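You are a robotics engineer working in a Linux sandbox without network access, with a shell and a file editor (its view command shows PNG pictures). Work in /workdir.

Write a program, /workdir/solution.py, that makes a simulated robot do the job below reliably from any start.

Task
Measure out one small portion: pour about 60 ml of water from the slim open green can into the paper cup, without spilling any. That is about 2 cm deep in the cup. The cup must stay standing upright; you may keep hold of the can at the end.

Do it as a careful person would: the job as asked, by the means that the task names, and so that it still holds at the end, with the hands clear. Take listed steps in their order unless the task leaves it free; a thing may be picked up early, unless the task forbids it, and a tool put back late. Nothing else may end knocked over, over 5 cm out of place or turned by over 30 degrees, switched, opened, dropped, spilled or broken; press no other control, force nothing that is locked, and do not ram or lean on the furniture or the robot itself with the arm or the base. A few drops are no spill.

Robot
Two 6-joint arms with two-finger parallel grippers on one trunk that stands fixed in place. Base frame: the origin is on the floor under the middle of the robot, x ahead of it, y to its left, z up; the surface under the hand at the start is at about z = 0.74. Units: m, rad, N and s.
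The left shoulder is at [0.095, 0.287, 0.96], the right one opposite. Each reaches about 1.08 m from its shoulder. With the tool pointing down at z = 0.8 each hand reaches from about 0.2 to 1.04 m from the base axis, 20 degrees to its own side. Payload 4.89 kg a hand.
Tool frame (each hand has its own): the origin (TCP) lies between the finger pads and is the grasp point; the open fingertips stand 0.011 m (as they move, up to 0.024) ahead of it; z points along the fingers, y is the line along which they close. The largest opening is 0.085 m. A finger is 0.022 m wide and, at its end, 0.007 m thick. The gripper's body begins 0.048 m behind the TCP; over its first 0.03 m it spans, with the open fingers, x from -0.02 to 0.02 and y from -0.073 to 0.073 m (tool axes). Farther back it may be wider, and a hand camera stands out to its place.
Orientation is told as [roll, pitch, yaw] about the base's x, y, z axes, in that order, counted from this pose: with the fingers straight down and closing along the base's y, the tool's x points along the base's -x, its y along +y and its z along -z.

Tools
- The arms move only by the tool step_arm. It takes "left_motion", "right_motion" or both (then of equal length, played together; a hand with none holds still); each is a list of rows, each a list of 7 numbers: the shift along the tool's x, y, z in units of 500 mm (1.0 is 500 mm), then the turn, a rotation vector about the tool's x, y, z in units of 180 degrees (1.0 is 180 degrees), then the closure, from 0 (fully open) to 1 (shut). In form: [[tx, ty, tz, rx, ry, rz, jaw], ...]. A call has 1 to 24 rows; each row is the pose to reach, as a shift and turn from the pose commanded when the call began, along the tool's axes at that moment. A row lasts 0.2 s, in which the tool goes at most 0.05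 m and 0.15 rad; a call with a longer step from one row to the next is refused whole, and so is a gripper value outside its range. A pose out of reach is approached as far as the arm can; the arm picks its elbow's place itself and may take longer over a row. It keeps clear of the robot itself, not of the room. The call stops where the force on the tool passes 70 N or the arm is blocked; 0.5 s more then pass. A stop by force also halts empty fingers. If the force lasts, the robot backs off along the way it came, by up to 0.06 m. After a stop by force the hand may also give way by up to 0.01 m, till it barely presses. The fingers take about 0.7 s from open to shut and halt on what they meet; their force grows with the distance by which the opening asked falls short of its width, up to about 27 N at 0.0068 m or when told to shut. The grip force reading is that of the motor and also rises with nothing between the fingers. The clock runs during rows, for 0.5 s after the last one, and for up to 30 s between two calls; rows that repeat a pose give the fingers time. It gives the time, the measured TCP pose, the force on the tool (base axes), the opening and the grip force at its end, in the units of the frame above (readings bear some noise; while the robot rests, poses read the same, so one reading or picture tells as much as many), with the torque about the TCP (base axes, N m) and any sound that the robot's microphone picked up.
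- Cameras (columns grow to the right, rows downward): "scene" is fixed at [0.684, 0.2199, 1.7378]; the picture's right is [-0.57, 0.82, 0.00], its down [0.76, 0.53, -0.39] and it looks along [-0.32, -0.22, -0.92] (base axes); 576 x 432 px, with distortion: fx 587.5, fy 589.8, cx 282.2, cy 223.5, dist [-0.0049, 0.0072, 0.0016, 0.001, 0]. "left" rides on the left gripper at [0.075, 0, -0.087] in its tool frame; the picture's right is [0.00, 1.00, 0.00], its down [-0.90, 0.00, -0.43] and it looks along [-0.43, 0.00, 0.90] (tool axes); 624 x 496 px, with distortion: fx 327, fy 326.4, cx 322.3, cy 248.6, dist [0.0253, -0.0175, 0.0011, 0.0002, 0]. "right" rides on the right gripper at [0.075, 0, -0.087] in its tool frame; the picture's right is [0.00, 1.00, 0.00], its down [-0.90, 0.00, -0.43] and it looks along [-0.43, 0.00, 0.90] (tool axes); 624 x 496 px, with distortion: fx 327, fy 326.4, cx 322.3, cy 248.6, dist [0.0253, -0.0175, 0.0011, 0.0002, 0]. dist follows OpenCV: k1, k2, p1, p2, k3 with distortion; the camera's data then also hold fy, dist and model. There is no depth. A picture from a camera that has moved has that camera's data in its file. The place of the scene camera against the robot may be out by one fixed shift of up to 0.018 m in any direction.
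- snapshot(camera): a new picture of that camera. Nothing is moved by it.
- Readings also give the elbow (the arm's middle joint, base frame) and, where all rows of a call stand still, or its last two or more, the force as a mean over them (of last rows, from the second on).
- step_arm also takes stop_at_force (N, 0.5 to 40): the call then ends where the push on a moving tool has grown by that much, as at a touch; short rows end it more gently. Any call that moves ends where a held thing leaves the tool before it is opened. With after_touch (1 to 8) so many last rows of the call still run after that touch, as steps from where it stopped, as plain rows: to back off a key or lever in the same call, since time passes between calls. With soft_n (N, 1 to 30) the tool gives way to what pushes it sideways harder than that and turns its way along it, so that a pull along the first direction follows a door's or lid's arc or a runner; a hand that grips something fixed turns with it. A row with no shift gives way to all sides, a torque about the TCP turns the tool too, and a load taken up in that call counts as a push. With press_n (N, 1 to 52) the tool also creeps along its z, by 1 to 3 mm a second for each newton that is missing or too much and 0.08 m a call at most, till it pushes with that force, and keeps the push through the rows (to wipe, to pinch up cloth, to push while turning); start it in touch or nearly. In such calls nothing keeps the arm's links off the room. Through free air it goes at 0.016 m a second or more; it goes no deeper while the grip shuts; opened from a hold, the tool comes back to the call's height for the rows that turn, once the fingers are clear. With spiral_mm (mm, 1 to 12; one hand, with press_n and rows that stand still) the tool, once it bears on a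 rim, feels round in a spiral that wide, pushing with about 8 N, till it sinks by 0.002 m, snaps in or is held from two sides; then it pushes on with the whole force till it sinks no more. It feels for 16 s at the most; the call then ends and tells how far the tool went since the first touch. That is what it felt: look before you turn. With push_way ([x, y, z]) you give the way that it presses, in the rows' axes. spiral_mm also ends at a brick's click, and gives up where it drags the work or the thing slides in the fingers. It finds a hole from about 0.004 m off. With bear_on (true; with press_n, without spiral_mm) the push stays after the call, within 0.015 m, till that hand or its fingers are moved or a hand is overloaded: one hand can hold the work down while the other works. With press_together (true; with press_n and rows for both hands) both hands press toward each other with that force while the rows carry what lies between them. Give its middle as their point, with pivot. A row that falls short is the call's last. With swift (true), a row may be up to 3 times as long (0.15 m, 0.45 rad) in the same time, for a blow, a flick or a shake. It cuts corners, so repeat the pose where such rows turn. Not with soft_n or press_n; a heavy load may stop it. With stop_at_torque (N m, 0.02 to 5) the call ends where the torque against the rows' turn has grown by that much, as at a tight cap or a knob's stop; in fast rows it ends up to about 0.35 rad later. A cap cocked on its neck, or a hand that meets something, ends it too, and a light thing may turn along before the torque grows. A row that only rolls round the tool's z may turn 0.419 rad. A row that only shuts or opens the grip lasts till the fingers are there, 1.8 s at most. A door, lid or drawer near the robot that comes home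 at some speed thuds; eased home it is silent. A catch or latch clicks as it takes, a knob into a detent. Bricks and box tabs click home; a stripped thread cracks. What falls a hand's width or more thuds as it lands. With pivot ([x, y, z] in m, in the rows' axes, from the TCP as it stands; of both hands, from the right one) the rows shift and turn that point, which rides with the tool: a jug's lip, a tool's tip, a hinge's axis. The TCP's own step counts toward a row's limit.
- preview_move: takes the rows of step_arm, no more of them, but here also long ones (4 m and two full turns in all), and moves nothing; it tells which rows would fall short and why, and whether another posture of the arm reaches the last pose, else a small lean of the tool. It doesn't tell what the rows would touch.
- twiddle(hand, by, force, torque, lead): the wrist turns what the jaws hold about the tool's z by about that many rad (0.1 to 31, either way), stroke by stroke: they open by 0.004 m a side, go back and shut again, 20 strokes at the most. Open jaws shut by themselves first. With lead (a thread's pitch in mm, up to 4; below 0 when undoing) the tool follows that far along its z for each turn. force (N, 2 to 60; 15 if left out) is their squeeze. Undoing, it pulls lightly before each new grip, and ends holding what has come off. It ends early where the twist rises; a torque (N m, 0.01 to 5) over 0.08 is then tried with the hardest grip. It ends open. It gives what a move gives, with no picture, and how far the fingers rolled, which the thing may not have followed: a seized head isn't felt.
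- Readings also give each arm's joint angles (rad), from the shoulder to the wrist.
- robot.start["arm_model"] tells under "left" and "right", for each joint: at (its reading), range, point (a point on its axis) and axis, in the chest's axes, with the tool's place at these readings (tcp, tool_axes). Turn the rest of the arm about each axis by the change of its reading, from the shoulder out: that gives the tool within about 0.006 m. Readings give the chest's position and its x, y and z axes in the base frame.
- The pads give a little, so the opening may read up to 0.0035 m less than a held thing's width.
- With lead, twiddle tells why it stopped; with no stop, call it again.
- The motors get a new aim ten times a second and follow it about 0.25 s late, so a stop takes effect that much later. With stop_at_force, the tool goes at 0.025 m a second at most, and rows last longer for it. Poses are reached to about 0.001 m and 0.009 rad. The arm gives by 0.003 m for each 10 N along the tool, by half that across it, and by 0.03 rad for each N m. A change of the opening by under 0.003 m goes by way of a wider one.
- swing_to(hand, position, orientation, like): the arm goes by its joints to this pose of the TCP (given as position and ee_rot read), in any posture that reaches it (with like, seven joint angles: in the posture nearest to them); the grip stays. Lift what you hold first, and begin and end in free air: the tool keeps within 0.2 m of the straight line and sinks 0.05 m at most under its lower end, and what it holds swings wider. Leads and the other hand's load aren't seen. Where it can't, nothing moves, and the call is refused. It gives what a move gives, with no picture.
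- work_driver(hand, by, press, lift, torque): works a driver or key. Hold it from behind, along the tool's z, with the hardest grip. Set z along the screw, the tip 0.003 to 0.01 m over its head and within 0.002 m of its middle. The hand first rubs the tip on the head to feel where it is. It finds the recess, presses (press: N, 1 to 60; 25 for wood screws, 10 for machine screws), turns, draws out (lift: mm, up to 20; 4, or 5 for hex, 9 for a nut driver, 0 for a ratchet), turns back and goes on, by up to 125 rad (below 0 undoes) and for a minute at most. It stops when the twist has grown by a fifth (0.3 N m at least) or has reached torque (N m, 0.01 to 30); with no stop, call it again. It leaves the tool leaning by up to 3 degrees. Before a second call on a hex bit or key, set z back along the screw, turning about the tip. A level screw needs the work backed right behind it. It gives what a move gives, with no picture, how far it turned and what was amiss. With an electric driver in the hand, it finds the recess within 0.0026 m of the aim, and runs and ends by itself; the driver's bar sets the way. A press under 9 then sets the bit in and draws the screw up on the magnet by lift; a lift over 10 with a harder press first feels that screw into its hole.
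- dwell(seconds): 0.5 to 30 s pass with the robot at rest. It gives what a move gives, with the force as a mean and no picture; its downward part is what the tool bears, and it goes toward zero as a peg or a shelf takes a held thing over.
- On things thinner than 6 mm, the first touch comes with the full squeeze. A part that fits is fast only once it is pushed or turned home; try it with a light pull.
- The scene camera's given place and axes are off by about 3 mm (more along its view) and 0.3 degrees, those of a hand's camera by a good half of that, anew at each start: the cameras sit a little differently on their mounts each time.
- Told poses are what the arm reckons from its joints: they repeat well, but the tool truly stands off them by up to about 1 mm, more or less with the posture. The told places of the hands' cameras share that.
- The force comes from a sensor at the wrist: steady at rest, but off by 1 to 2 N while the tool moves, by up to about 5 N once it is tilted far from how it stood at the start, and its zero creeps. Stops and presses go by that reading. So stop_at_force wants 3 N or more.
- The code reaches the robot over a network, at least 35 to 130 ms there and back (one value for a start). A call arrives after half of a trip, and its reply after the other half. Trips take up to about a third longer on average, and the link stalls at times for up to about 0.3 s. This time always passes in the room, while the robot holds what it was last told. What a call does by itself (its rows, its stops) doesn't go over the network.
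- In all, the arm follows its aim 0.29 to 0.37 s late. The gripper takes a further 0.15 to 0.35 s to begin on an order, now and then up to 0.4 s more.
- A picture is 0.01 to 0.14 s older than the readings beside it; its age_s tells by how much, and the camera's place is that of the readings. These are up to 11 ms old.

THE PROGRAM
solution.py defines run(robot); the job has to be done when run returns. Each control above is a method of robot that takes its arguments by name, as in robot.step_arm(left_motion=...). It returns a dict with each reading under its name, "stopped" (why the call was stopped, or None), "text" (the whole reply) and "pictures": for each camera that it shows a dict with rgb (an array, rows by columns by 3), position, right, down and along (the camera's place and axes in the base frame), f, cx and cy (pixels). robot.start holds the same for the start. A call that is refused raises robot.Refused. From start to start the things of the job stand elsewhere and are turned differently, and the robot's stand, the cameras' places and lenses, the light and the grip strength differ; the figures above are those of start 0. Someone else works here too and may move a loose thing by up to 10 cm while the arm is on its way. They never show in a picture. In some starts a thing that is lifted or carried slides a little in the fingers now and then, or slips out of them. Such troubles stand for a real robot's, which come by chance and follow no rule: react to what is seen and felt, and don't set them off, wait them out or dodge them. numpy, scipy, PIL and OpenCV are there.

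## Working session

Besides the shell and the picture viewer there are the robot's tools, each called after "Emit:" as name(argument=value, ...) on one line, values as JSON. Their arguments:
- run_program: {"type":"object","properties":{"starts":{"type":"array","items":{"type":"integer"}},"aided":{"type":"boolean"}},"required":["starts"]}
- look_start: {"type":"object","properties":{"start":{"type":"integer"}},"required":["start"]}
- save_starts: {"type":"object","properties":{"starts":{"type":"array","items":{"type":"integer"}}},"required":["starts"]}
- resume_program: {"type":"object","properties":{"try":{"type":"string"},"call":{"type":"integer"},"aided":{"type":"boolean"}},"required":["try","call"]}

Start 0 reads:
time: 0.0
left_position: [0.6093, 0.425, 1.1348]
left_ee_rot: [0.002, 0.0, -0.002]
left_wrist_force: [0.0, 0.0, 0.0]
left_wrist_torque: [0.0, 0.0, 0.0]
left_grip_width: 0.0851
left_grip_force: 0.0
left_joint angles: [-0.255, 0.096, 0.0, 1.491, 1.587, 1.573, -0.257]
left_elbow: [0.1009, 0.4239, 1.3829]
right_position: [0.4591, -0.1201, 1.1778]
right_ee_rot: [0.0, -0.002, 0.0]
right_wrist_force: [0.0, 0.0, 0.0]
right_wrist_torque: [0.0, 0.0, 0.0]
right_grip_width: 0.0851
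right_grip_force: 0.0
right_joint angles: [0.372, -0.023, 0.0, 1.504, 1.484, 1.573, 0.374]
right_elbow: [0.0481, -0.417, 1.3848]
chest position: [-0.0001, 0.0002, 0.9599]
chest axes: [[1.0, 0.0, 0.0], [0.0, 1.0, 0.0], [0.0, 0.0, 1.0]]
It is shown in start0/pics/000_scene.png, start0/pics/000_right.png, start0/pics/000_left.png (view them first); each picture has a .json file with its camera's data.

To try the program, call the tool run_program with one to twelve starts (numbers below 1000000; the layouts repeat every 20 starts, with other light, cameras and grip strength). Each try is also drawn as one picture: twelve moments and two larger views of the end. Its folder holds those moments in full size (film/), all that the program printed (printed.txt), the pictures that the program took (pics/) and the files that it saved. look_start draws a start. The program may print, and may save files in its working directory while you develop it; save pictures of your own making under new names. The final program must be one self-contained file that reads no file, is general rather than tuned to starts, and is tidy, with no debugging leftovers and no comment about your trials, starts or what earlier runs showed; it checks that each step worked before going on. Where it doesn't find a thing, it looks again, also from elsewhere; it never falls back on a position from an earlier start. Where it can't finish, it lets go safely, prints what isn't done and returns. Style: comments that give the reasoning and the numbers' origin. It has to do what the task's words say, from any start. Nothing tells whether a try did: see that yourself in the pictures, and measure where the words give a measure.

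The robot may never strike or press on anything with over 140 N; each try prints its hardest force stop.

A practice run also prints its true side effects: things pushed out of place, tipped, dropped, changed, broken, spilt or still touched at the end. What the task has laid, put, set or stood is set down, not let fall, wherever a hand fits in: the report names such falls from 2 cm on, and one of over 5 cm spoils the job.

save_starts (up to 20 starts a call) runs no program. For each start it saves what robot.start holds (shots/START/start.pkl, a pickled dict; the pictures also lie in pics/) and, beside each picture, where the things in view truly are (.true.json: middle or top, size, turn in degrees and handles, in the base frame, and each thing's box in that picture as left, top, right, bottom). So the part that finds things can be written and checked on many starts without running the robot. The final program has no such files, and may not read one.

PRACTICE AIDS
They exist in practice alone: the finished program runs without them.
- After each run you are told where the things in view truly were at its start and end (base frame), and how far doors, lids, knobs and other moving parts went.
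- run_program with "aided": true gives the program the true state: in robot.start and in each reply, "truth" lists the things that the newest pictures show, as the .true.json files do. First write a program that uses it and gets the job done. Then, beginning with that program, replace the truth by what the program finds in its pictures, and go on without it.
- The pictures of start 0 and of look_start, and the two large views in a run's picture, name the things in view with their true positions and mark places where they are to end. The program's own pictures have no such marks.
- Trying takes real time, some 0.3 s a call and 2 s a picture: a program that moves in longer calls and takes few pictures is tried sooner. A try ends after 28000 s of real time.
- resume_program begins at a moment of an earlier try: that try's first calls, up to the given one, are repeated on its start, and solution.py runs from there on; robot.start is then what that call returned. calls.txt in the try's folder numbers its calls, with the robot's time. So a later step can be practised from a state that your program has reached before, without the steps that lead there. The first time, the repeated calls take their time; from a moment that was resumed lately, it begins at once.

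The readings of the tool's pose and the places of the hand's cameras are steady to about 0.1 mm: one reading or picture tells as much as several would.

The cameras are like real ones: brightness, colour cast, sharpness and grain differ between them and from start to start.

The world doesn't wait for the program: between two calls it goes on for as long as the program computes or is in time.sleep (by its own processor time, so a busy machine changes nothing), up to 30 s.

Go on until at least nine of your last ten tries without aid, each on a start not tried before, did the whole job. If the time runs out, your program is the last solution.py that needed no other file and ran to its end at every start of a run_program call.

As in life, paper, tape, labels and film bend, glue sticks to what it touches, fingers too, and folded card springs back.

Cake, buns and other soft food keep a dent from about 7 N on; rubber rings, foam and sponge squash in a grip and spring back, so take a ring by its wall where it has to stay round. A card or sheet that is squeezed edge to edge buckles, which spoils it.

```bash
cd /workdir; ls -laR . | head -50; cat start0/pics/*.json; nproc; python3 -c "import cv2, numpy, scipy; print(cv2.__version__, numpy.__version__, scipy.__version__)"
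```

```text
.:
total 16
drwxr-xr-x  4 agent agent 4096 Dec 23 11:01 .
drwxr-xr-x 22 root  root  4096 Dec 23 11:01 ..
drwxr-xr-x  2 agent agent 4096 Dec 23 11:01 pics
drwxr-xr-x  3 agent agent 4096 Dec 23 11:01 start0

./pics:
total 8
drwxr-xr-x 2 agent agent 4096 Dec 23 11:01 .
drwxr-xr-x 4 agent agent 4096 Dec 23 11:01 ..

./start0:
total 12
drwxr-xr-x 3 agent agent 4096 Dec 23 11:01 .
drwxr-xr-x 4 agent agent 4096 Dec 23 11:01 ..
drwxr-xr-x 2 agent agent 4096 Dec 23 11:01 pics

./start0/pics:
total 1324
drwxr-xr-x 2 agent agent   4096 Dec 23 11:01 .
drwxr-xr-x 3 agent agent   4096 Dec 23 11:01 ..
-rw-r--r-- 1 agent agent    272 Jan  1  1970 000_left.json
-rw-r--r-- 1 agent agent 494261 Jan  1  1970 000_left.png
-rw-r--r-- 1 agent agent    276 Jan  1  1970 000_right.json
-rw-r--r-- 1 agent agent 486623 Jan  1  1970 000_right.png
-rw-r--r-- 1 agent agent    274 Jan  1  1970 000_scene.json
-rw-r--r-- 1 agent agent 350087 Jan  1  1970 000_scene.png
{"position": [0.5349, 0.4245, 1.2227], "right": [0.0013, 1.0, 0.0009], "down": [0.9032, -0.0015, 0.4294], "along": [0.4294, 0.0003, -0.9032], "f": 327.0, "cx": 322.3, "cy": 248.6, "fy": 326.4, "dist": [0.0253, -0.0175, 0.0011, 0.0002, 0], "model": "radial", "age_s": 0.03}{"position": [0.3843, -0.1198, 1.2645], "right": [0.0008, 1.0, -0.0009], "down": [0.9026, -0.0003, 0.4304], "along": [0.4304, -0.0011, -0.9026], "f": 327.0, "cx": 322.3, "cy": 248.6, "fy": 326.4, "dist": [0.0253, -0.0175, 0.0011, 0.0002, 0], "model": "radial", "age_s": 0.048}{"position": [0.684, 0.2199, 1.7378], "right": [-0.5714, 0.8207, 0.0], "down": [0.7563, 0.5266, -0.3883], "along": [-0.3187, -0.2219, -0.9215], "f": 587.5, "cx": 282.2, "cy": 223.5, "fy": 589.8, "dist": [-0.0049, 0.0072, 0.0016, 0.001, 0], "model": "radial", "age_s": 0.046}2
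4.12.0 2.3.5 1.16.1
```

View /workdir/start0/pics/000_scene.png

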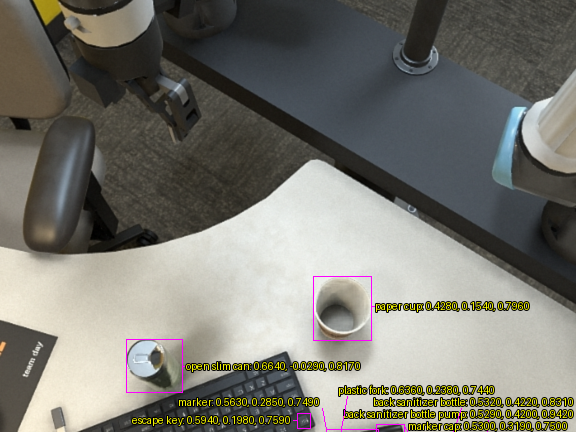

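View /workdir/start0/pics/000_right.png

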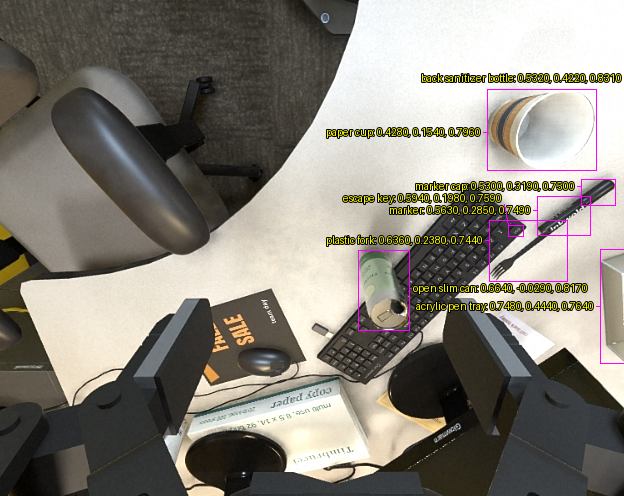

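View /workdir/start0/pics/000_left.png

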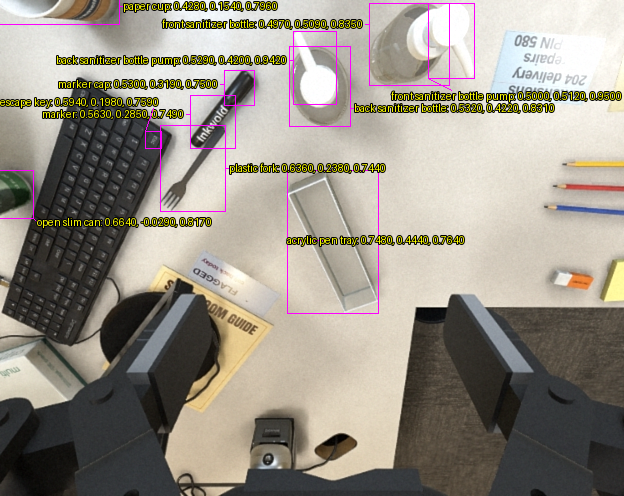

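Emit:
save_starts(starts=[0,1,2,3,4,5,6,7,8,9,10,11,12,13,14,15,16,17,18,19])

```text
shots/0: start.pkl, pics/000_scene.true.json, pics/000_right.true.json, pics/000_left.true.json
shots/1: start.pkl, pics/000_scene.true.json, pics/000_right.true.json, pics/000_left.true.json
shots/2: start.pkl, pics/000_scene.true.json, pics/000_right.true.json, pics/000_left.true.json
shots/3: start.pkl, pics/000_scene.true.json, pics/000_right.true.json, pics/000_left.true.json
shots/4: start.pkl, pics/000_scene.true.json, pics/000_right.true.json, pics/000_left.true.json
shots/5: start.pkl, pics/000_scene.true.json, pics/000_right.true.json, pics/000_left.true.json
shots/6: start.pkl, pics/000_scene.true.json, pics/000_right.true.json, pics/000_left.true.json
shots/7: start.pkl, pics/000_scene.true.json, pics/000_right.true.json, pics/000_left.true.json
shots/8: start.pkl, pics/000_scene.true.json, pics/000_right.true.json, pics/000_left.true.json
shots/9: start.pkl, pics/000_scene.true.json, pics/000_right.true.json, pics/000_left.true.json
shots/10: start.pkl, pics/000_scene.true.json, pics/000_right.true.json, pics/000_left.true.json
shots/11: start.pkl, pics/000_scene.true.json, pics/000_right.true.json, pics/000_left.true.json
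shots/12: start.pkl, pics/000_scene.true.json, pics/000_right.true.json, pics/000_left.true.json
shots/13: start.pkl, pics/000_scene.true.json, pics/000_right.true.json, pics/000_left.true.json
shots/14: start.pkl, pics/000_scene.true.json, pics/000_right.true.json, pics/000_left.true.json
shots/15: start.pkl, pics/000_scene.true.json, pics/000_right.true.json, pics/000_left.true.json
shots/16: start.pkl, pics/000_scene.true.json, pics/000_right.true.json, pics/000_left.true.json
shots/17: start.pkl, pics/000_scene.true.json, pics/000_right.true.json, pics/000_left.true.json
shots/18: start.pkl, pics/000_scene.true.json, pics/000_right.true.json, pics/000_left.true.json
shots/19: start.pkl, pics/000_scene.true.json, pics/000_right.true.json, pics/000_left.true.json
```

```bash
cd /workdir; ls -R shots | head -30; cat shots/0/pics/*scene*.true.json
```

```text
shots:
0
1
10
11
12
13
14
15
16
17
18
19
2
3
4
5
6
7
8
9

shots/0:
pics
start.pkl

shots/0/pics:
000_left.json
000_left.png
000_left.true.json
{"time_s": 0.0, "things": [{"name": "open slim can", "centre": [0.664, -0.029, 0.817], "size": [0.057, 0.055, 0.155], "yaw": -143.0, "tilt": 0, "foot_top_z": [0.74, 0.895], "box": [126, 339, 182, 392]}, {"name": "paper cup", "centre": [0.428, 0.154, 0.796], "size": [0.09, 0.088, 0.112], "yaw": 125.0, "tilt": 0, "foot_top_z": [0.74, 0.852], "box": [313, 276, 371, 340]}, {"name": "back sanitizer bottle pump", "centre": [0.529, 0.42, 0.942], "handles": [[0.532, 0.422, 0.953]], "moves": "slides", "axis": [0.0, 0.0, -1.0], "now": -0.0, "shut_open": [0.0, 0.013], "box": [486, 443, 491, 449]}, {"name": "front sanitizer bottle pump", "centre": [0.5, 0.512, 0.95], "handles": [[0.497, 0.509, 0.961]], "moves": "slides", "axis": [0.0, 0.0, -1.0], "now": -0.0, "shut_open": [0.0, 0.013]},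 {"name": "back sanitizer bottle", "centre": [0.532, 0.422, 0.831], "size": [0.072, 0.056, 0.182], "yaw": -160.0, "tilt": 0, "foot_top_z": [0.74, 0.921], "box": [448, 446, 474, 449]}, {"name": "front sanitizer bottle", "centre": [0.497, 0.509, 0.835], "size": [0.062, 0.051, 0.19], "yaw": 172.0, "tilt": 0, "foot_top_z": [0.74, 0.929]}, {"name": "acrylic pen tray", "centre": [0.748, 0.444, 0.764], "size": [0.215, 0.058, 0.048], "yaw": -157.0, "tilt": 0, "foot_top_z": [0.74, 0.788]}, {"name": "marker cap", "centre": [0.53, 0.319, 0.75], "size": [0.023, 0.022, 0.04], "yaw": 46.0, "tilt": 89, "foot_top_z": [0.735, 0.765], "box": [376, 424, 404, 442]}, {"name": "marker", "centre": [0.563, 0.285, 0.749], "size": [0.017, 0.017, 0.106], "yaw": 46.0, "tilt": 89, "foot_top_z": [0.737, 0.762], "box": [326, 429, 378, 449]}, {"name": "plastic fork", "centre": [0.636, 0.238, 0.744], "size": [0.15, 0.022, 0.008], "yaw": 139.0, "tilt": 0, "foot_top_z": [0.74, 0.748], "box": [338, 445, 356, 449]}, {"name": "escape key", "centre": [0.594, 0.198, 0.759], "handles": [[0.594, 0.198, 0.761]], "moves": "slides", "axis": [0.03, 0.04, -1.0], "now": 0.0, "shut_open": [0.0, 0.003], "box": [297, 413, 310, 428]}]}
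```

```bash
cd /workdir; cat > survey.py <<'E'
import json,pickle,numpy as np,cv2
for s in range(20):
    st=pickle.load(open(f'shots/{s}/start.pkl','rb'))
    T={};seen={}
    for c in ['scene','left','right']:
        for t in json.load(open(f'shots/{s}/pics/000_{c}.true.json'))['things']:
            T[t['name']]=t
            if 'box' in t: seen.setdefault(t['name'],[]).append(c)
    print(s,'L',st['left_position'],st['left_ee_rot'],'R',st['right_position'],st['right_ee_rot'],'chest',st['chest position'],'scene',np.round(st['pictures']['scene']['position'],2))
    for n,t in T.items():
        if 'size' in t: print('    ',n,t['centre'],t['size'],t['yaw'],t['foot_top_z'],seen.get(n))
print(st.keys()); print(st['arm_model']); print(st['text'])
for c in ['scene','left','right']:
    ims=[cv2.resize(cv2.imread(f'shots/{s}/pics/000_{c}.png'),(400,310)) for s in range(20)]
    for i,m in enumerate(ims): cv2.putText(m,str(i),(5,25),0,0.9,(0,0,255),2)
    cv2.imwrite(f'pics/all_{c}.png',np.vstack([np.hstack(ims[r*5:r*5+5]) for r in range(4)]))
E
python3 survey.py
```

```text
0 L [0.6093, 0.425, 1.1348] [0.002, 0.0, -0.002] R [0.4591, -0.1201, 1.1778] [0.0, -0.002, 0.0] chest [-0.0001, 0.0002, 0.9599] scene [0.68 0.22 1.74]
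     open slim can [0.664, -0.029, 0.817] [0.057, 0.055, 0.155] -143.0 [0.74, 0.895] ['scene', 'left', 'right']
     paper cup [0.428, 0.154, 0.796] [0.09, 0.088, 0.112] 125.0 [0.74, 0.852] ['scene', 'left', 'right']
     back sanitizer bottle [0.532, 0.422, 0.831] [0.072, 0.056, 0.182] -160.0 [0.74, 0.921] ['scene', 'left', 'right']
     front sanitizer bottle [0.497, 0.509, 0.835] [0.062, 0.051, 0.19] 172.0 [0.74, 0.929] ['left']
     acrylic pen tray [0.748, 0.444, 0.764] [0.215, 0.058, 0.048] -157.0 [0.74, 0.788] ['left', 'right']
     marker cap [0.53, 0.319, 0.75] [0.023, 0.022, 0.04] 46.0 [0.735, 0.765] ['scene', 'left', 'right']
     marker [0.563, 0.285, 0.749] [0.017, 0.017, 0.106] 46.0 [0.737, 0.762] ['scene', 'left', 'right']
     plastic fork [0.636, 0.238, 0.744] [0.15, 0.022, 0.008] 139.0 [0.74, 0.748] ['scene', 'left', 'right']
1 L [0.5238, 0.3555, 1.188] [0.0, 0.0, 0.0] R [0.529, -0.1844, 1.1204] [0.001, -0.002, -0.003] chest [-0.0001, 0.0, 0.9602] scene [0.43 0.16 1.77]
     open slim can [0.664, -0.08, 0.817] [0.057, 0.055, 0.155] -143.0 [0.74, 0.895] ['scene', 'left', 'right']
     paper cup [0.437, 0.236, 0.796] [0.09, 0.088, 0.112] -170.0 [0.74, 0.852] ['scene', 'left', 'right']
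     back sanitizer bottle [0.533, 0.371, 0.831] [0.072, 0.056, 0.182] -160.0 [0.74, 0.921] ['scene', 'left']
     front sanitizer bottle [0.497, 0.459, 0.835] [0.062, 0.051, 0.19] 172.0 [0.74, 0.929] ['left']
2 L [0.5041, 0.2451, 1.1206] [0.0, 0.0, 0.0] R [0.5333, -0.1724, 1.1595] [0.0, 0.0, 0.0] chest [0.0002, 0.0001, 0.9602] scene [0.44 0.06 1.74]
     open slim can [0.714, -0.029, 0.817] [0.057, 0.055, 0.155] -143.0 [0.74, 0.895] ['scene', 'left', 'right']
     paper cup [0.493, 0.14, 0.796] [0.09, 0.088, 0.112] -29.0 [0.74, 0.852] ['scene', 'left', 'right']
     back sanitizer bottle [0.582, 0.422, 0.831] [0.072, 0.056, 0.182] -160.0 [0.74, 0.921] ['left']
     marker cap [0.58, 0.319, 0.75] [0.023, 0.022, 0.04] 46.0 [0.735, 0.765] ['scene', 'left', 'right']
     marker [0.613, 0.285, 0.749] [0.017, 0.017, 0.106] 46.0 [0.737, 0.762] ['scene', 'left', 'right']
     front sanitizer bottle [0.547, 0.509, 0.835] [0.062, 0.051, 0.19] 172.0 [0.74, 0.929] ['left']
3 L [0.5388, 0.1548, 1.1529] [0.0, 0.0, 0.0] R [0.4973, -0.2585, 1.1832] [0.0, 0.0, 0.0] chest [0.0001, 0.0001, 0.9602] scene [0.62 0.12 1.74]
     open slim can [0.714, -0.08, 0.817] [0.057, 0.055, 0.155] -143.0 [0.74, 0.895] ['scene', 'left', 'right']
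     paper cup [0.39, -0.059, 0.796] [0.09, 0.088, 0.112] 170.0 [0.74, 0.852] ['scene', 'left', 'right']
     back sanitizer bottle [0.583, 0.371, 0.831] [0.072, 0.056, 0.182] -160.0 [0.74, 0.921] ['left']
4 L [0.4941, 0.2647, 1.1382] [-0.004, 0.0, 0.0] R [0.5872, -0.2679, 1.1638] [0.0, 0.002, -0.002] chest [-0.0002, -0.0001, 0.9601] scene [0.48 0.09 2.15]
     open slim can [0.664, -0.03, 0.817] [0.057, 0.055, 0.155] -143.0 [0.74, 0.895] ['scene', 'left', 'right']
     paper cup [0.325, 0.07, 0.796] [0.09, 0.088, 0.112] -55.0 [0.74, 0.852] ['scene', 'left']
     back sanitizer bottle [0.533, 0.421, 0.831] [0.072, 0.056, 0.182] -160.0 [0.74, 0.921] ['left']
     marker cap [0.53, 0.319, 0.75] [0.023, 0.022, 0.04] 46.0 [0.735, 0.765] ['scene', 'left']
     marker [0.564, 0.285, 0.749] [0.017, 0.017, 0.106] 46.0 [0.737, 0.762] ['scene', 'left']
     front sanitizer bottle [0.497, 0.509, 0.835] [0.062, 0.051, 0.19] 172.0 [0.74, 0.929] ['scene', 'left']
5 L [0.5062, 0.2402, 1.1773] [0.0, 0.0, -0.002] R [0.5355, -0.1657, 1.1802] [0.0, 0.0, -0.002] chest [0.0001, -0.0, 0.96] scene [0.26 0.02 2.11]
     open slim can [0.664, -0.13, 0.817] [0.057, 0.055, 0.155] -143.0 [0.74, 0.895] ['scene', 'left', 'right']
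     paper cup [0.414, 0.231, 0.796] [0.09, 0.088, 0.112] 135.0 [0.74, 0.852] ['scene', 'left', 'right']
     back sanitizer bottle [0.533, 0.321, 0.831] [0.072, 0.056, 0.182] -160.0 [0.74, 0.921] ['scene', 'left', 'right']
     front sanitizer bottle [0.497, 0.409, 0.835] [0.062, 0.051, 0.19] 172.0 [0.74, 0.929] ['scene', 'left']
     marker cap [0.53, 0.219, 0.75] [0.023, 0.022, 0.04] 46.0 [0.735, 0.765] ['scene', 'left', 'right']
     marker [0.564, 0.185, 0.749] [0.017, 0.017, 0.106] 46.0 [0.737, 0.762] ['scene', 'left', 'right']
6 L [0.4912, 0.2701, 1.1411] [0.0, 0.0, 0.0] R [0.5425, -0.1415, 1.1432] [0.0, 0.0, 0.0] chest [0.0, 0.0001, 0.9601] scene [0.44 0.35 2.14]
     open slim can [0.664, -0.029, 0.817] [0.057, 0.055, 0.155] -143.0 [0.74, 0.895] ['scene', 'left', 'right']
     paper cup [0.226, 0.085, 0.796] [0.09, 0.088, 0.112] -175.0 [0.74, 0.852] ['scene']
     back sanitizer bottle [0.532, 0.422, 0.831] [0.072, 0.056, 0.182] -160.0 [0.74, 0.921] ['scene', 'left']
     marker cap [0.53, 0.319, 0.75] [0.023, 0.022, 0.04] 46.0 [0.735, 0.765] ['scene', 'left', 'right']
     front sanitizer bottle [0.497, 0.509, 0.835] [0.062, 0.051, 0.19] 172.0 [0.74, 0.929] ['left']
     marker [0.563, 0.285, 0.749] [0.017, 0.017, 0.106] 46.0 [0.737, 0.762] ['scene', 'left', 'right']
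7 L [0.4962, 0.2605, 1.142] [0.0, 0.0, -0.002] R [0.5414, -0.1473, 1.1026] [0.0, 0.0, -0.002] chest [0.0001, 0.0, 0.9599] scene [0.45 0.13 1.74]
     open slim can [0.664, -0.03, 0.817] [0.057, 0.055, 0.155] -143.0 [0.74, 0.895] ['scene', 'left', 'right']
     paper cup [0.432, 0.165, 0.796] [0.09, 0.088, 0.112] -101.0 [0.74, 0.852] ['scene', 'left', 'right']
     back sanitizer bottle [0.533, 0.421, 0.831] [0.072, 0.056, 0.182] -160.0 [0.74, 0.921] ['left']
     marker cap [0.53, 0.319, 0.75] [0.023, 0.022, 0.04] 46.0 [0.735, 0.765] ['left']
     marker [0.564, 0.285, 0.749] [0.017, 0.017, 0.106] 46.0 [0.737, 0.762] ['scene', 'left', 'right']
     front sanitizer bottle [0.497, 0.509, 0.835] [0.062, 0.051, 0.19] 172.0 [0.74, 0.929] ['left']
8 L [0.5181, 0.2136, 1.1834] [0.0, 0.0, -0.002] R [0.5698, -0.1778, 1.1074] [0.0, 0.0, 0.0] chest [0.0, 0.0002, 0.9599] scene [0.32 0.11 1.81]
     open slim can [0.664, -0.08, 0.817] [0.057, 0.055, 0.155] -143.0 [0.74, 0.895] ['scene', 'left', 'right']
     paper cup [0.262, 0.083, 0.796] [0.09, 0.088, 0.112] -120.0 [0.74, 0.852] ['scene']
     back sanitizer bottle [0.533, 0.371, 0.831] [0.072, 0.056, 0.182] -160.0 [0.74, 0.921] ['left']
9 L [0.5308, 0.1807, 1.0933] [0.0, 0.0, -0.002] R [0.5073, -0.2374, 1.1009] [0.0, -0.002, 0.0] chest [0.0002, 0.0, 0.9599] scene [0.36 0.26 2.07]
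     open slim can [0.714, -0.08, 0.817] [0.057, 0.055, 0.155] -143.0 [0.74, 0.895] ['scene', 'left', 'right']
     paper cup [0.41, -0.011, 0.796] [0.09, 0.088, 0.112] 87.0 [0.74, 0.852] ['scene', 'left', 'right']
     back sanitizer bottle [0.583, 0.371, 0.831] [0.072, 0.056, 0.182] -160.0 [0.74, 0.921] ['left']
     marker cap [0.58, 0.269, 0.75] [0.023, 0.022, 0.04] 46.0 [0.735, 0.765] ['scene', 'left']
     marker [0.614, 0.235, 0.749] [0.017, 0.017, 0.106] 46.0 [0.737, 0.762] ['scene', 'left', 'right']
10 L [0.5877, 0.1369, 1.0855] [0.0, 0.0, 0.0] R [0.5884, -0.3812, 1.169] [-0.002, 0.0, 0.0] chest [-0.0001, -0.0001, 0.9601] scene [ 0.54 -0.03  1.81]
     open slim can [0.664, -0.13, 0.817] [0.057, 0.055, 0.155] -143.0 [0.74, 0.895] ['scene', 'left', 'right']
     paper cup [0.293, 0.008, 0.796] [0.09, 0.088, 0.112] 50.0 [0.74, 0.852] ['scene']
     back sanitizer bottle [0.533, 0.321, 0.831] [0.072, 0.056, 0.182] -160.0 [0.74, 0.921] ['left']
     marker [0.564, 0.185, 0.749] [0.017, 0.017, 0.106] 46.0 [0.737, 0.762] ['scene', 'left']
11 L [0.6131, 0.2754, 1.0925] [0.0, 0.0, 0.0] R [0.5323, -0.1737, 1.1852] [0.0, 0.0, 0.0] chest [-0.0001, -0.0, 0.96] scene [0.36 0.07 1.79]
     open slim can [0.714, -0.13, 0.817] [0.057, 0.055, 0.155] -143.0 [0.74, 0.895] ['scene', 'left', 'right']
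     paper cup [0.383, 0.118, 0.796] [0.09, 0.088, 0.112] -175.0 [0.74, 0.852] ['scene', 'right']
     back sanitizer bottle [0.583, 0.321, 0.831] [0.072, 0.056, 0.182] -160.0 [0.74, 0.921] ['scene', 'left', 'right']
     front sanitizer bottle [0.547, 0.409, 0.835] [0.062, 0.051, 0.19] 172.0 [0.74, 0.929] ['scene', 'left']
     marker cap [0.58, 0.219, 0.75] [0.023, 0.022, 0.04] 46.0 [0.735, 0.765] ['scene', 'left', 'right']
     marker [0.614, 0.185, 0.749] [0.017, 0.017, 0.106] 46.0 [0.737, 0.762] ['scene', 'left', 'right']
     plastic fork [0.686, 0.138, 0.744] [0.15, 0.022, 0.008] 138.0 [0.74, 0.748] ['scene', 'left', 'right']
     acrylic pen tray [0.798, 0.344, 0.764] [0.215, 0.058, 0.048] -157.0 [0.74, 0.788] ['scene', 'left', 'right']
12 L [0.5688, 0.3644, 1.1786] [0.0, 0.0, -0.002] R [0.5476, -0.1189, 1.1061] [0.0, 0.0, 0.0] chest [0.0001, -0.0, 0.96] scene [0.38 0.29 2.1 ]
     open slim can [0.664, -0.03, 0.817] [0.057, 0.055, 0.155] -143.0 [0.74, 0.895] ['scene', 'left', 'right']
     paper cup [0.402, 0.25, 0.796] [0.09, 0.088, 0.112] 99.0 [0.74, 0.852] ['scene', 'left', 'right']
     back sanitizer bottle [0.533, 0.421, 0.831] [0.072, 0.056, 0.182] -160.0 [0.74, 0.921] ['left']
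     front sanitizer bottle [0.497, 0.509, 0.835] [0.062, 0.051, 0.19] 172.0 [0.74, 0.929] ['scene', 'left']
13 L [0.5206, 0.3001, 1.1515] [0.0, 0.0, -0.002] R [0.6634, -0.3088, 1.0927] [0.0, 0.0, -0.002] chest [-0.0, 0.0, 0.96] scene [0.39 0.06 1.81]
     open slim can [0.664, -0.08, 0.817] [0.057, 0.055, 0.155] -143.0 [0.74, 0.895] ['scene', 'left', 'right']
     paper cup [0.442, 0.116, 0.796] [0.09, 0.088, 0.112] 175.0 [0.74, 0.852] ['scene', 'left']
     back sanitizer bottle [0.533, 0.371, 0.831] [0.072, 0.056, 0.182] -160.0 [0.74, 0.921] ['scene', 'left']
     front sanitizer bottle [0.497, 0.459, 0.835] [0.062, 0.051, 0.19] 172.0 [0.74, 0.929] ['scene', 'left']
     mouse pad [0.845, -0.344, 0.741] [0.225, 0.19, 0.003] -71.0 [0.74, 0.743] ['scene', 'left', 'right']
     marker cap [0.53, 0.269, 0.75] [0.023, 0.022, 0.04] 46.0 [0.735, 0.765] ['scene', 'left']
     memory stick [0.817, -0.172, 0.744] [0.044, 0.016, 0.008] -123.0 [0.74, 0.748] ['scene', 'left', 'right']
     computer mouse [0.89, -0.293, 0.76] [0.062, 0.11, 0.034] -5.0 [0.743, 0.777] ['scene', 'left', 'right']
     marker [0.564, 0.235, 0.749] [0.017, 0.017, 0.106] 46.0 [0.737, 0.762] ['scene', 'left']
14 L [0.5046, 0.3542, 1.1119] [0.0, 0.002, -0.002] R [0.4698, -0.0645, 1.1602] [0.0, 0.0, -0.002] chest [-0.0001, -0.0001, 0.96] scene [0.38 0.05 1.82]
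     open slim can [0.664, -0.03, 0.817] [0.057, 0.055, 0.155] -143.0 [0.74, 0.895] ['scene', 'left', 'right']
     paper cup [0.236, 0.267, 0.796] [0.09, 0.088, 0.112] -135.0 [0.74, 0.852] ['scene']
     back sanitizer bottle [0.533, 0.421, 0.831] [0.072, 0.056, 0.182] -160.0 [0.74, 0.921] ['scene', 'left', 'right']
     front sanitizer bottle [0.497, 0.509, 0.835] [0.062, 0.051, 0.19] 172.0 [0.74, 0.929] ['scene', 'left']
     marker cap [0.53, 0.319, 0.75] [0.023, 0.022, 0.04] 46.0 [0.735, 0.765] ['scene', 'left', 'right']
     marker [0.564, 0.285, 0.749] [0.017, 0.017, 0.106] 46.0 [0.737, 0.762] ['scene', 'left', 'right']
     plastic fork [0.636, 0.238, 0.744] [0.15, 0.022, 0.008] 138.0 [0.74, 0.748] ['scene', 'left', 'right']
15 L [0.5842, 0.2452, 1.1404] [0.0, 0.0, 0.0] R [0.5274, -0.1894, 1.1295] [0.0, 0.0, 0.0] chest [0.0001, -0.0001, 0.9599] scene [0.48 0.17 1.77]
     open slim can [0.664, -0.129, 0.817] [0.057, 0.055, 0.155] -143.0 [0.74, 0.895] ['scene', 'left', 'right']
     paper cup [0.382, 0.179, 0.796] [0.09, 0.088, 0.112] -170.0 [0.74, 0.852] ['scene', 'left', 'right']
     back sanitizer bottle [0.532, 0.322, 0.831] [0.072, 0.056, 0.182] -160.0 [0.74, 0.921] ['scene', 'left']
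     front sanitizer bottle [0.497, 0.409, 0.835] [0.062, 0.051, 0.19] 172.0 [0.74, 0.929] ['left']
     marker cap [0.53, 0.219, 0.75] [0.023, 0.022, 0.04] 46.0 [0.735, 0.765] ['scene', 'left', 'right']
     marker [0.563, 0.185, 0.749] [0.017, 0.017, 0.106] 46.0 [0.737, 0.762] ['scene', 'left', 'right']
     plastic fork [0.636, 0.138, 0.744] [0.15, 0.022, 0.008] 139.0 [0.74, 0.748] ['scene', 'left', 'right']
16 L [0.5337, 0.1714, 1.1898] [0.0, 0.0, 0.0] R [0.6074, -0.3245, 1.0861] [0.0, 0.0, 0.0] chest [-0.0001, -0.0, 0.9601] scene [0.36 0.07 1.78]
     open slim can [0.664, -0.08, 0.817] [0.057, 0.055, 0.155] -143.0 [0.74, 0.895] ['scene', 'left', 'right']
     paper cup [0.34, 0.028, 0.796] [0.09, 0.088, 0.112] -18.0 [0.74, 0.852] ['scene', 'left']
     mouse pad [0.845, -0.344, 0.741] [0.225, 0.19, 0.003] -71.0 [0.74, 0.743] ['scene', 'left', 'right']
     back sanitizer bottle [0.533, 0.371, 0.831] [0.072, 0.056, 0.182] -160.0 [0.74, 0.921] ['left']
     memory stick [0.817, -0.172, 0.744] [0.044, 0.016, 0.008] -123.0 [0.74, 0.748] ['scene', 'left', 'right']
     computer mouse [0.89, -0.293, 0.76] [0.062, 0.11, 0.034] -5.0 [0.743, 0.777] ['scene', 'left', 'right']
17 L [0.5017, 0.2511, 1.1094] [-0.001, 0.0, 0.0] R [0.5731, -0.3087, 1.1288] [0.0, 0.0, -0.002] chest [0.0001, 0.0001, 0.9599] scene [0.49 0.21 2.09]
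     open slim can [0.664, -0.03, 0.817] [0.057, 0.055, 0.155] -143.0 [0.74, 0.895] ['scene', 'left', 'right']
     paper cup [0.412, -0.007, 0.796] [0.09, 0.088, 0.112] 96.0 [0.74, 0.852] ['scene', 'left', 'right']
     back sanitizer bottle [0.533, 0.421, 0.831] [0.072, 0.056, 0.182] -160.0 [0.74, 0.921] ['left']
     marker cap [0.53, 0.319, 0.75] [0.023, 0.022, 0.04] 46.0 [0.735, 0.765] ['left']
     marker [0.564, 0.285, 0.749] [0.017, 0.017, 0.106] 46.0 [0.737, 0.762] ['scene', 'left']
18 L [0.465, 0.3129, 1.145] [0.0, 0.0, 0.0] R [0.5494, -0.1133, 1.1104] [0.0, -0.002, 0.0] chest [-0.0001, -0.0001, 0.96] scene [0.5  0.09 1.76]
     open slim can [0.664, -0.079, 0.817] [0.057, 0.055, 0.155] -143.0 [0.74, 0.895] ['scene', 'left', 'right']
     paper cup [0.397, 0.212, 0.796] [0.09, 0.088, 0.112] -146.0 [0.74, 0.852] ['scene', 'left', 'right']
     back sanitizer bottle [0.532, 0.372, 0.831] [0.072, 0.056, 0.182] -160.0 [0.74, 0.921] ['scene', 'left']
     front sanitizer bottle [0.497, 0.459, 0.835] [0.062, 0.051, 0.19] 172.0 [0.74, 0.929] ['scene', 'left']
19 L [0.5835, 0.3707, 1.1265] [0.0, 0.0, 0.0] R [0.4623, -0.1073, 1.1645] [0.0, -0.002, 0.0] chest [0.0001, 0.0, 0.9601] scene [0.71 0.22 1.74]
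     open slim can [0.714, -0.029, 0.817] [0.057, 0.055, 0.155] -143.0 [0.74, 0.895] ['scene', 'left', 'right']
     paper cup [0.392, 0.318, 0.796] [0.09, 0.088, 0.112] 157.0 [0.74, 0.852] ['scene', 'left', 'right']
     back sanitizer bottle [0.582, 0.422, 0.831] [0.072, 0.056, 0.182] -160.0 [0.74, 0.921] ['scene', 'left', 'right']
     front sanitizer bottle [0.547, 0.509, 0.835] [0.062, 0.051, 0.19] 172.0 [0.74, 0.929] ['scene', 'left']
     marker cap [0.58, 0.319, 0.75] [0.023, 0.022, 0.04] 46.0 [0.735, 0.765] ['scene', 'left', 'right']
     marker [0.613, 0.285, 0.749] [0.017, 0.017, 0.106] 46.0 [0.737, 0.762] ['scene', 'left', 'right']
     plastic fork [0.686, 0.238, 0.744] [0.15, 0.022, 0.008] 139.0 [0.74, 0.748] ['scene', 'left', 'right']
dict_keys(['stopped', 'text', 'time', 'left_position', 'left_ee_rot', 'left_wrist_force', 'left_wrist_torque', 'left_grip_width', 'left_grip_force', 'left_joint angles', 'left_elbow', 'right_position', 'right_ee_rot', 'right_wrist_force', 'right_wrist_torque', 'right_grip_width', 'right_grip_force', 'right_joint angles', 'right_elbow', 'chest position', 'chest axes', 'pictures', 'arm_model'])
{'left': {'at': [-0.16371, 0.03944, 0.0, 1.57272, 1.61251, 1.57097, -0.16371], 'range': [[-2.96706, 2.96706], [-1.65806, 1.95477], [0.0, 0.0], [0.03491, 2.86234], [-1.15192, 4.76475], [-2.96706, 2.96706], [-3.05433, 3.05433]], 'point': [[0.06, 0.42, 0.0], [0.0825, 0.2838, 0.0], [0.0825, 0.2838, 0.0], [0.0776, 0.4158, 0.4247], [0.4641, 0.4797, 0.4085], [0.4848, 0.3544, 0.4085], [0.5835, 0.3707, 0.3085]], 'axis': [[0.0, 0.0, -1.0], [-0.1631, 0.9866, 0.0], [0.0, 0.0, 0.0], [-0.1631, 0.9866, 0.0], [0.1631, -0.9866, 0.0], [0.9866, 0.1631, 0.0003], [-0.0003, -0.0002, 1.0]], 'slides': [False, False, False, False, False, False, False], 'tcp': [0.5835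, 0.3707, 0.1665], 'tool_axes': [[-1.0, -0.0001, -0.0003], [-0.0001, 1.0, 0.0002], [0.0003, 0.0002, -1.0]]}, 'right': {'at': [0.39444, -0.00035, 0.0, 1.51652, 1.51721, 1.57132, 0.39392], 'range': [[-2.96706, 2.96706], [-1.65806, 1.95477], [0.0, 0.0], [0.03491, 2.86234], [-1.15192, 4.76475], [-2.96706, 2.96706], [-3.05433, 3.05433]], 'point': [[0.06, -0.42, 0.0], [0.007, -0.2926, 0.0], [0.007, -0.2926, 0.0], [0.0572, -0.4136, 0.425], [0.4186, -0.2631, 0.4464], [0.3697, -0.1459, 0.4464], [0.4622, -0.1075, 0.3465]], 'axis': [[0.0, 0.0, 1.0], [-0.3843, 0.9232, 0.0], [0.0, 0.0, 0.0], [-0.3843, 0.9232, 0.0], [0.3843, -0.9232, 0.0], [-0.9232, -0.3843, -0.001], [0.0011, -0.0001, -1.0]], 'slides': [False, False, False, False, False, False, False], 'tcp': [0.4623, -0.1075, 0.2044], 'tool_axes': [[-1.0, -0.0007, -0.0011], [-0.0007, 1.0, -0.0001], [0.0011, -0.0001, -1.0]]}}
time: 0.0
left_position: [0.5835, 0.3707, 1.1265]
left_ee_rot: [0.0, 0.0, 0.0]
left_wrist_force: [0.0, 0.0, 0.0]
left_wrist_torque: [0.0, 0.0, 0.0]
left_grip_width: 0.0853
left_grip_force: 0.0
left_joint angles: [-0.164, 0.04, 0.0, 1.573, 1.613, 1.571, -0.164]
left_elbow: [0.0781, 0.416, 1.385]
right_position: [0.4623, -0.1073, 1.1645]
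right_ee_rot: [0.0, -0.002, 0.0]
right_wrist_force: [0.0, 0.0, 0.0]
right_wrist_torque: [0.0, 0.0, 0.0]
right_grip_width: 0.0853
right_grip_force: 0.2
right_joint angles: [0.394, 0.0, 0.0, 1.517, 1.517, 1.571, 0.394]
right_elbow: [0.0571, -0.4138, 1.3852]
chest position: [0.0001, 0.0, 0.9601]
chest axes: [[1.0, 0.0, 0.0], [0.0, 1.0, 0.0], [0.0, 0.0, 1.0]]
```

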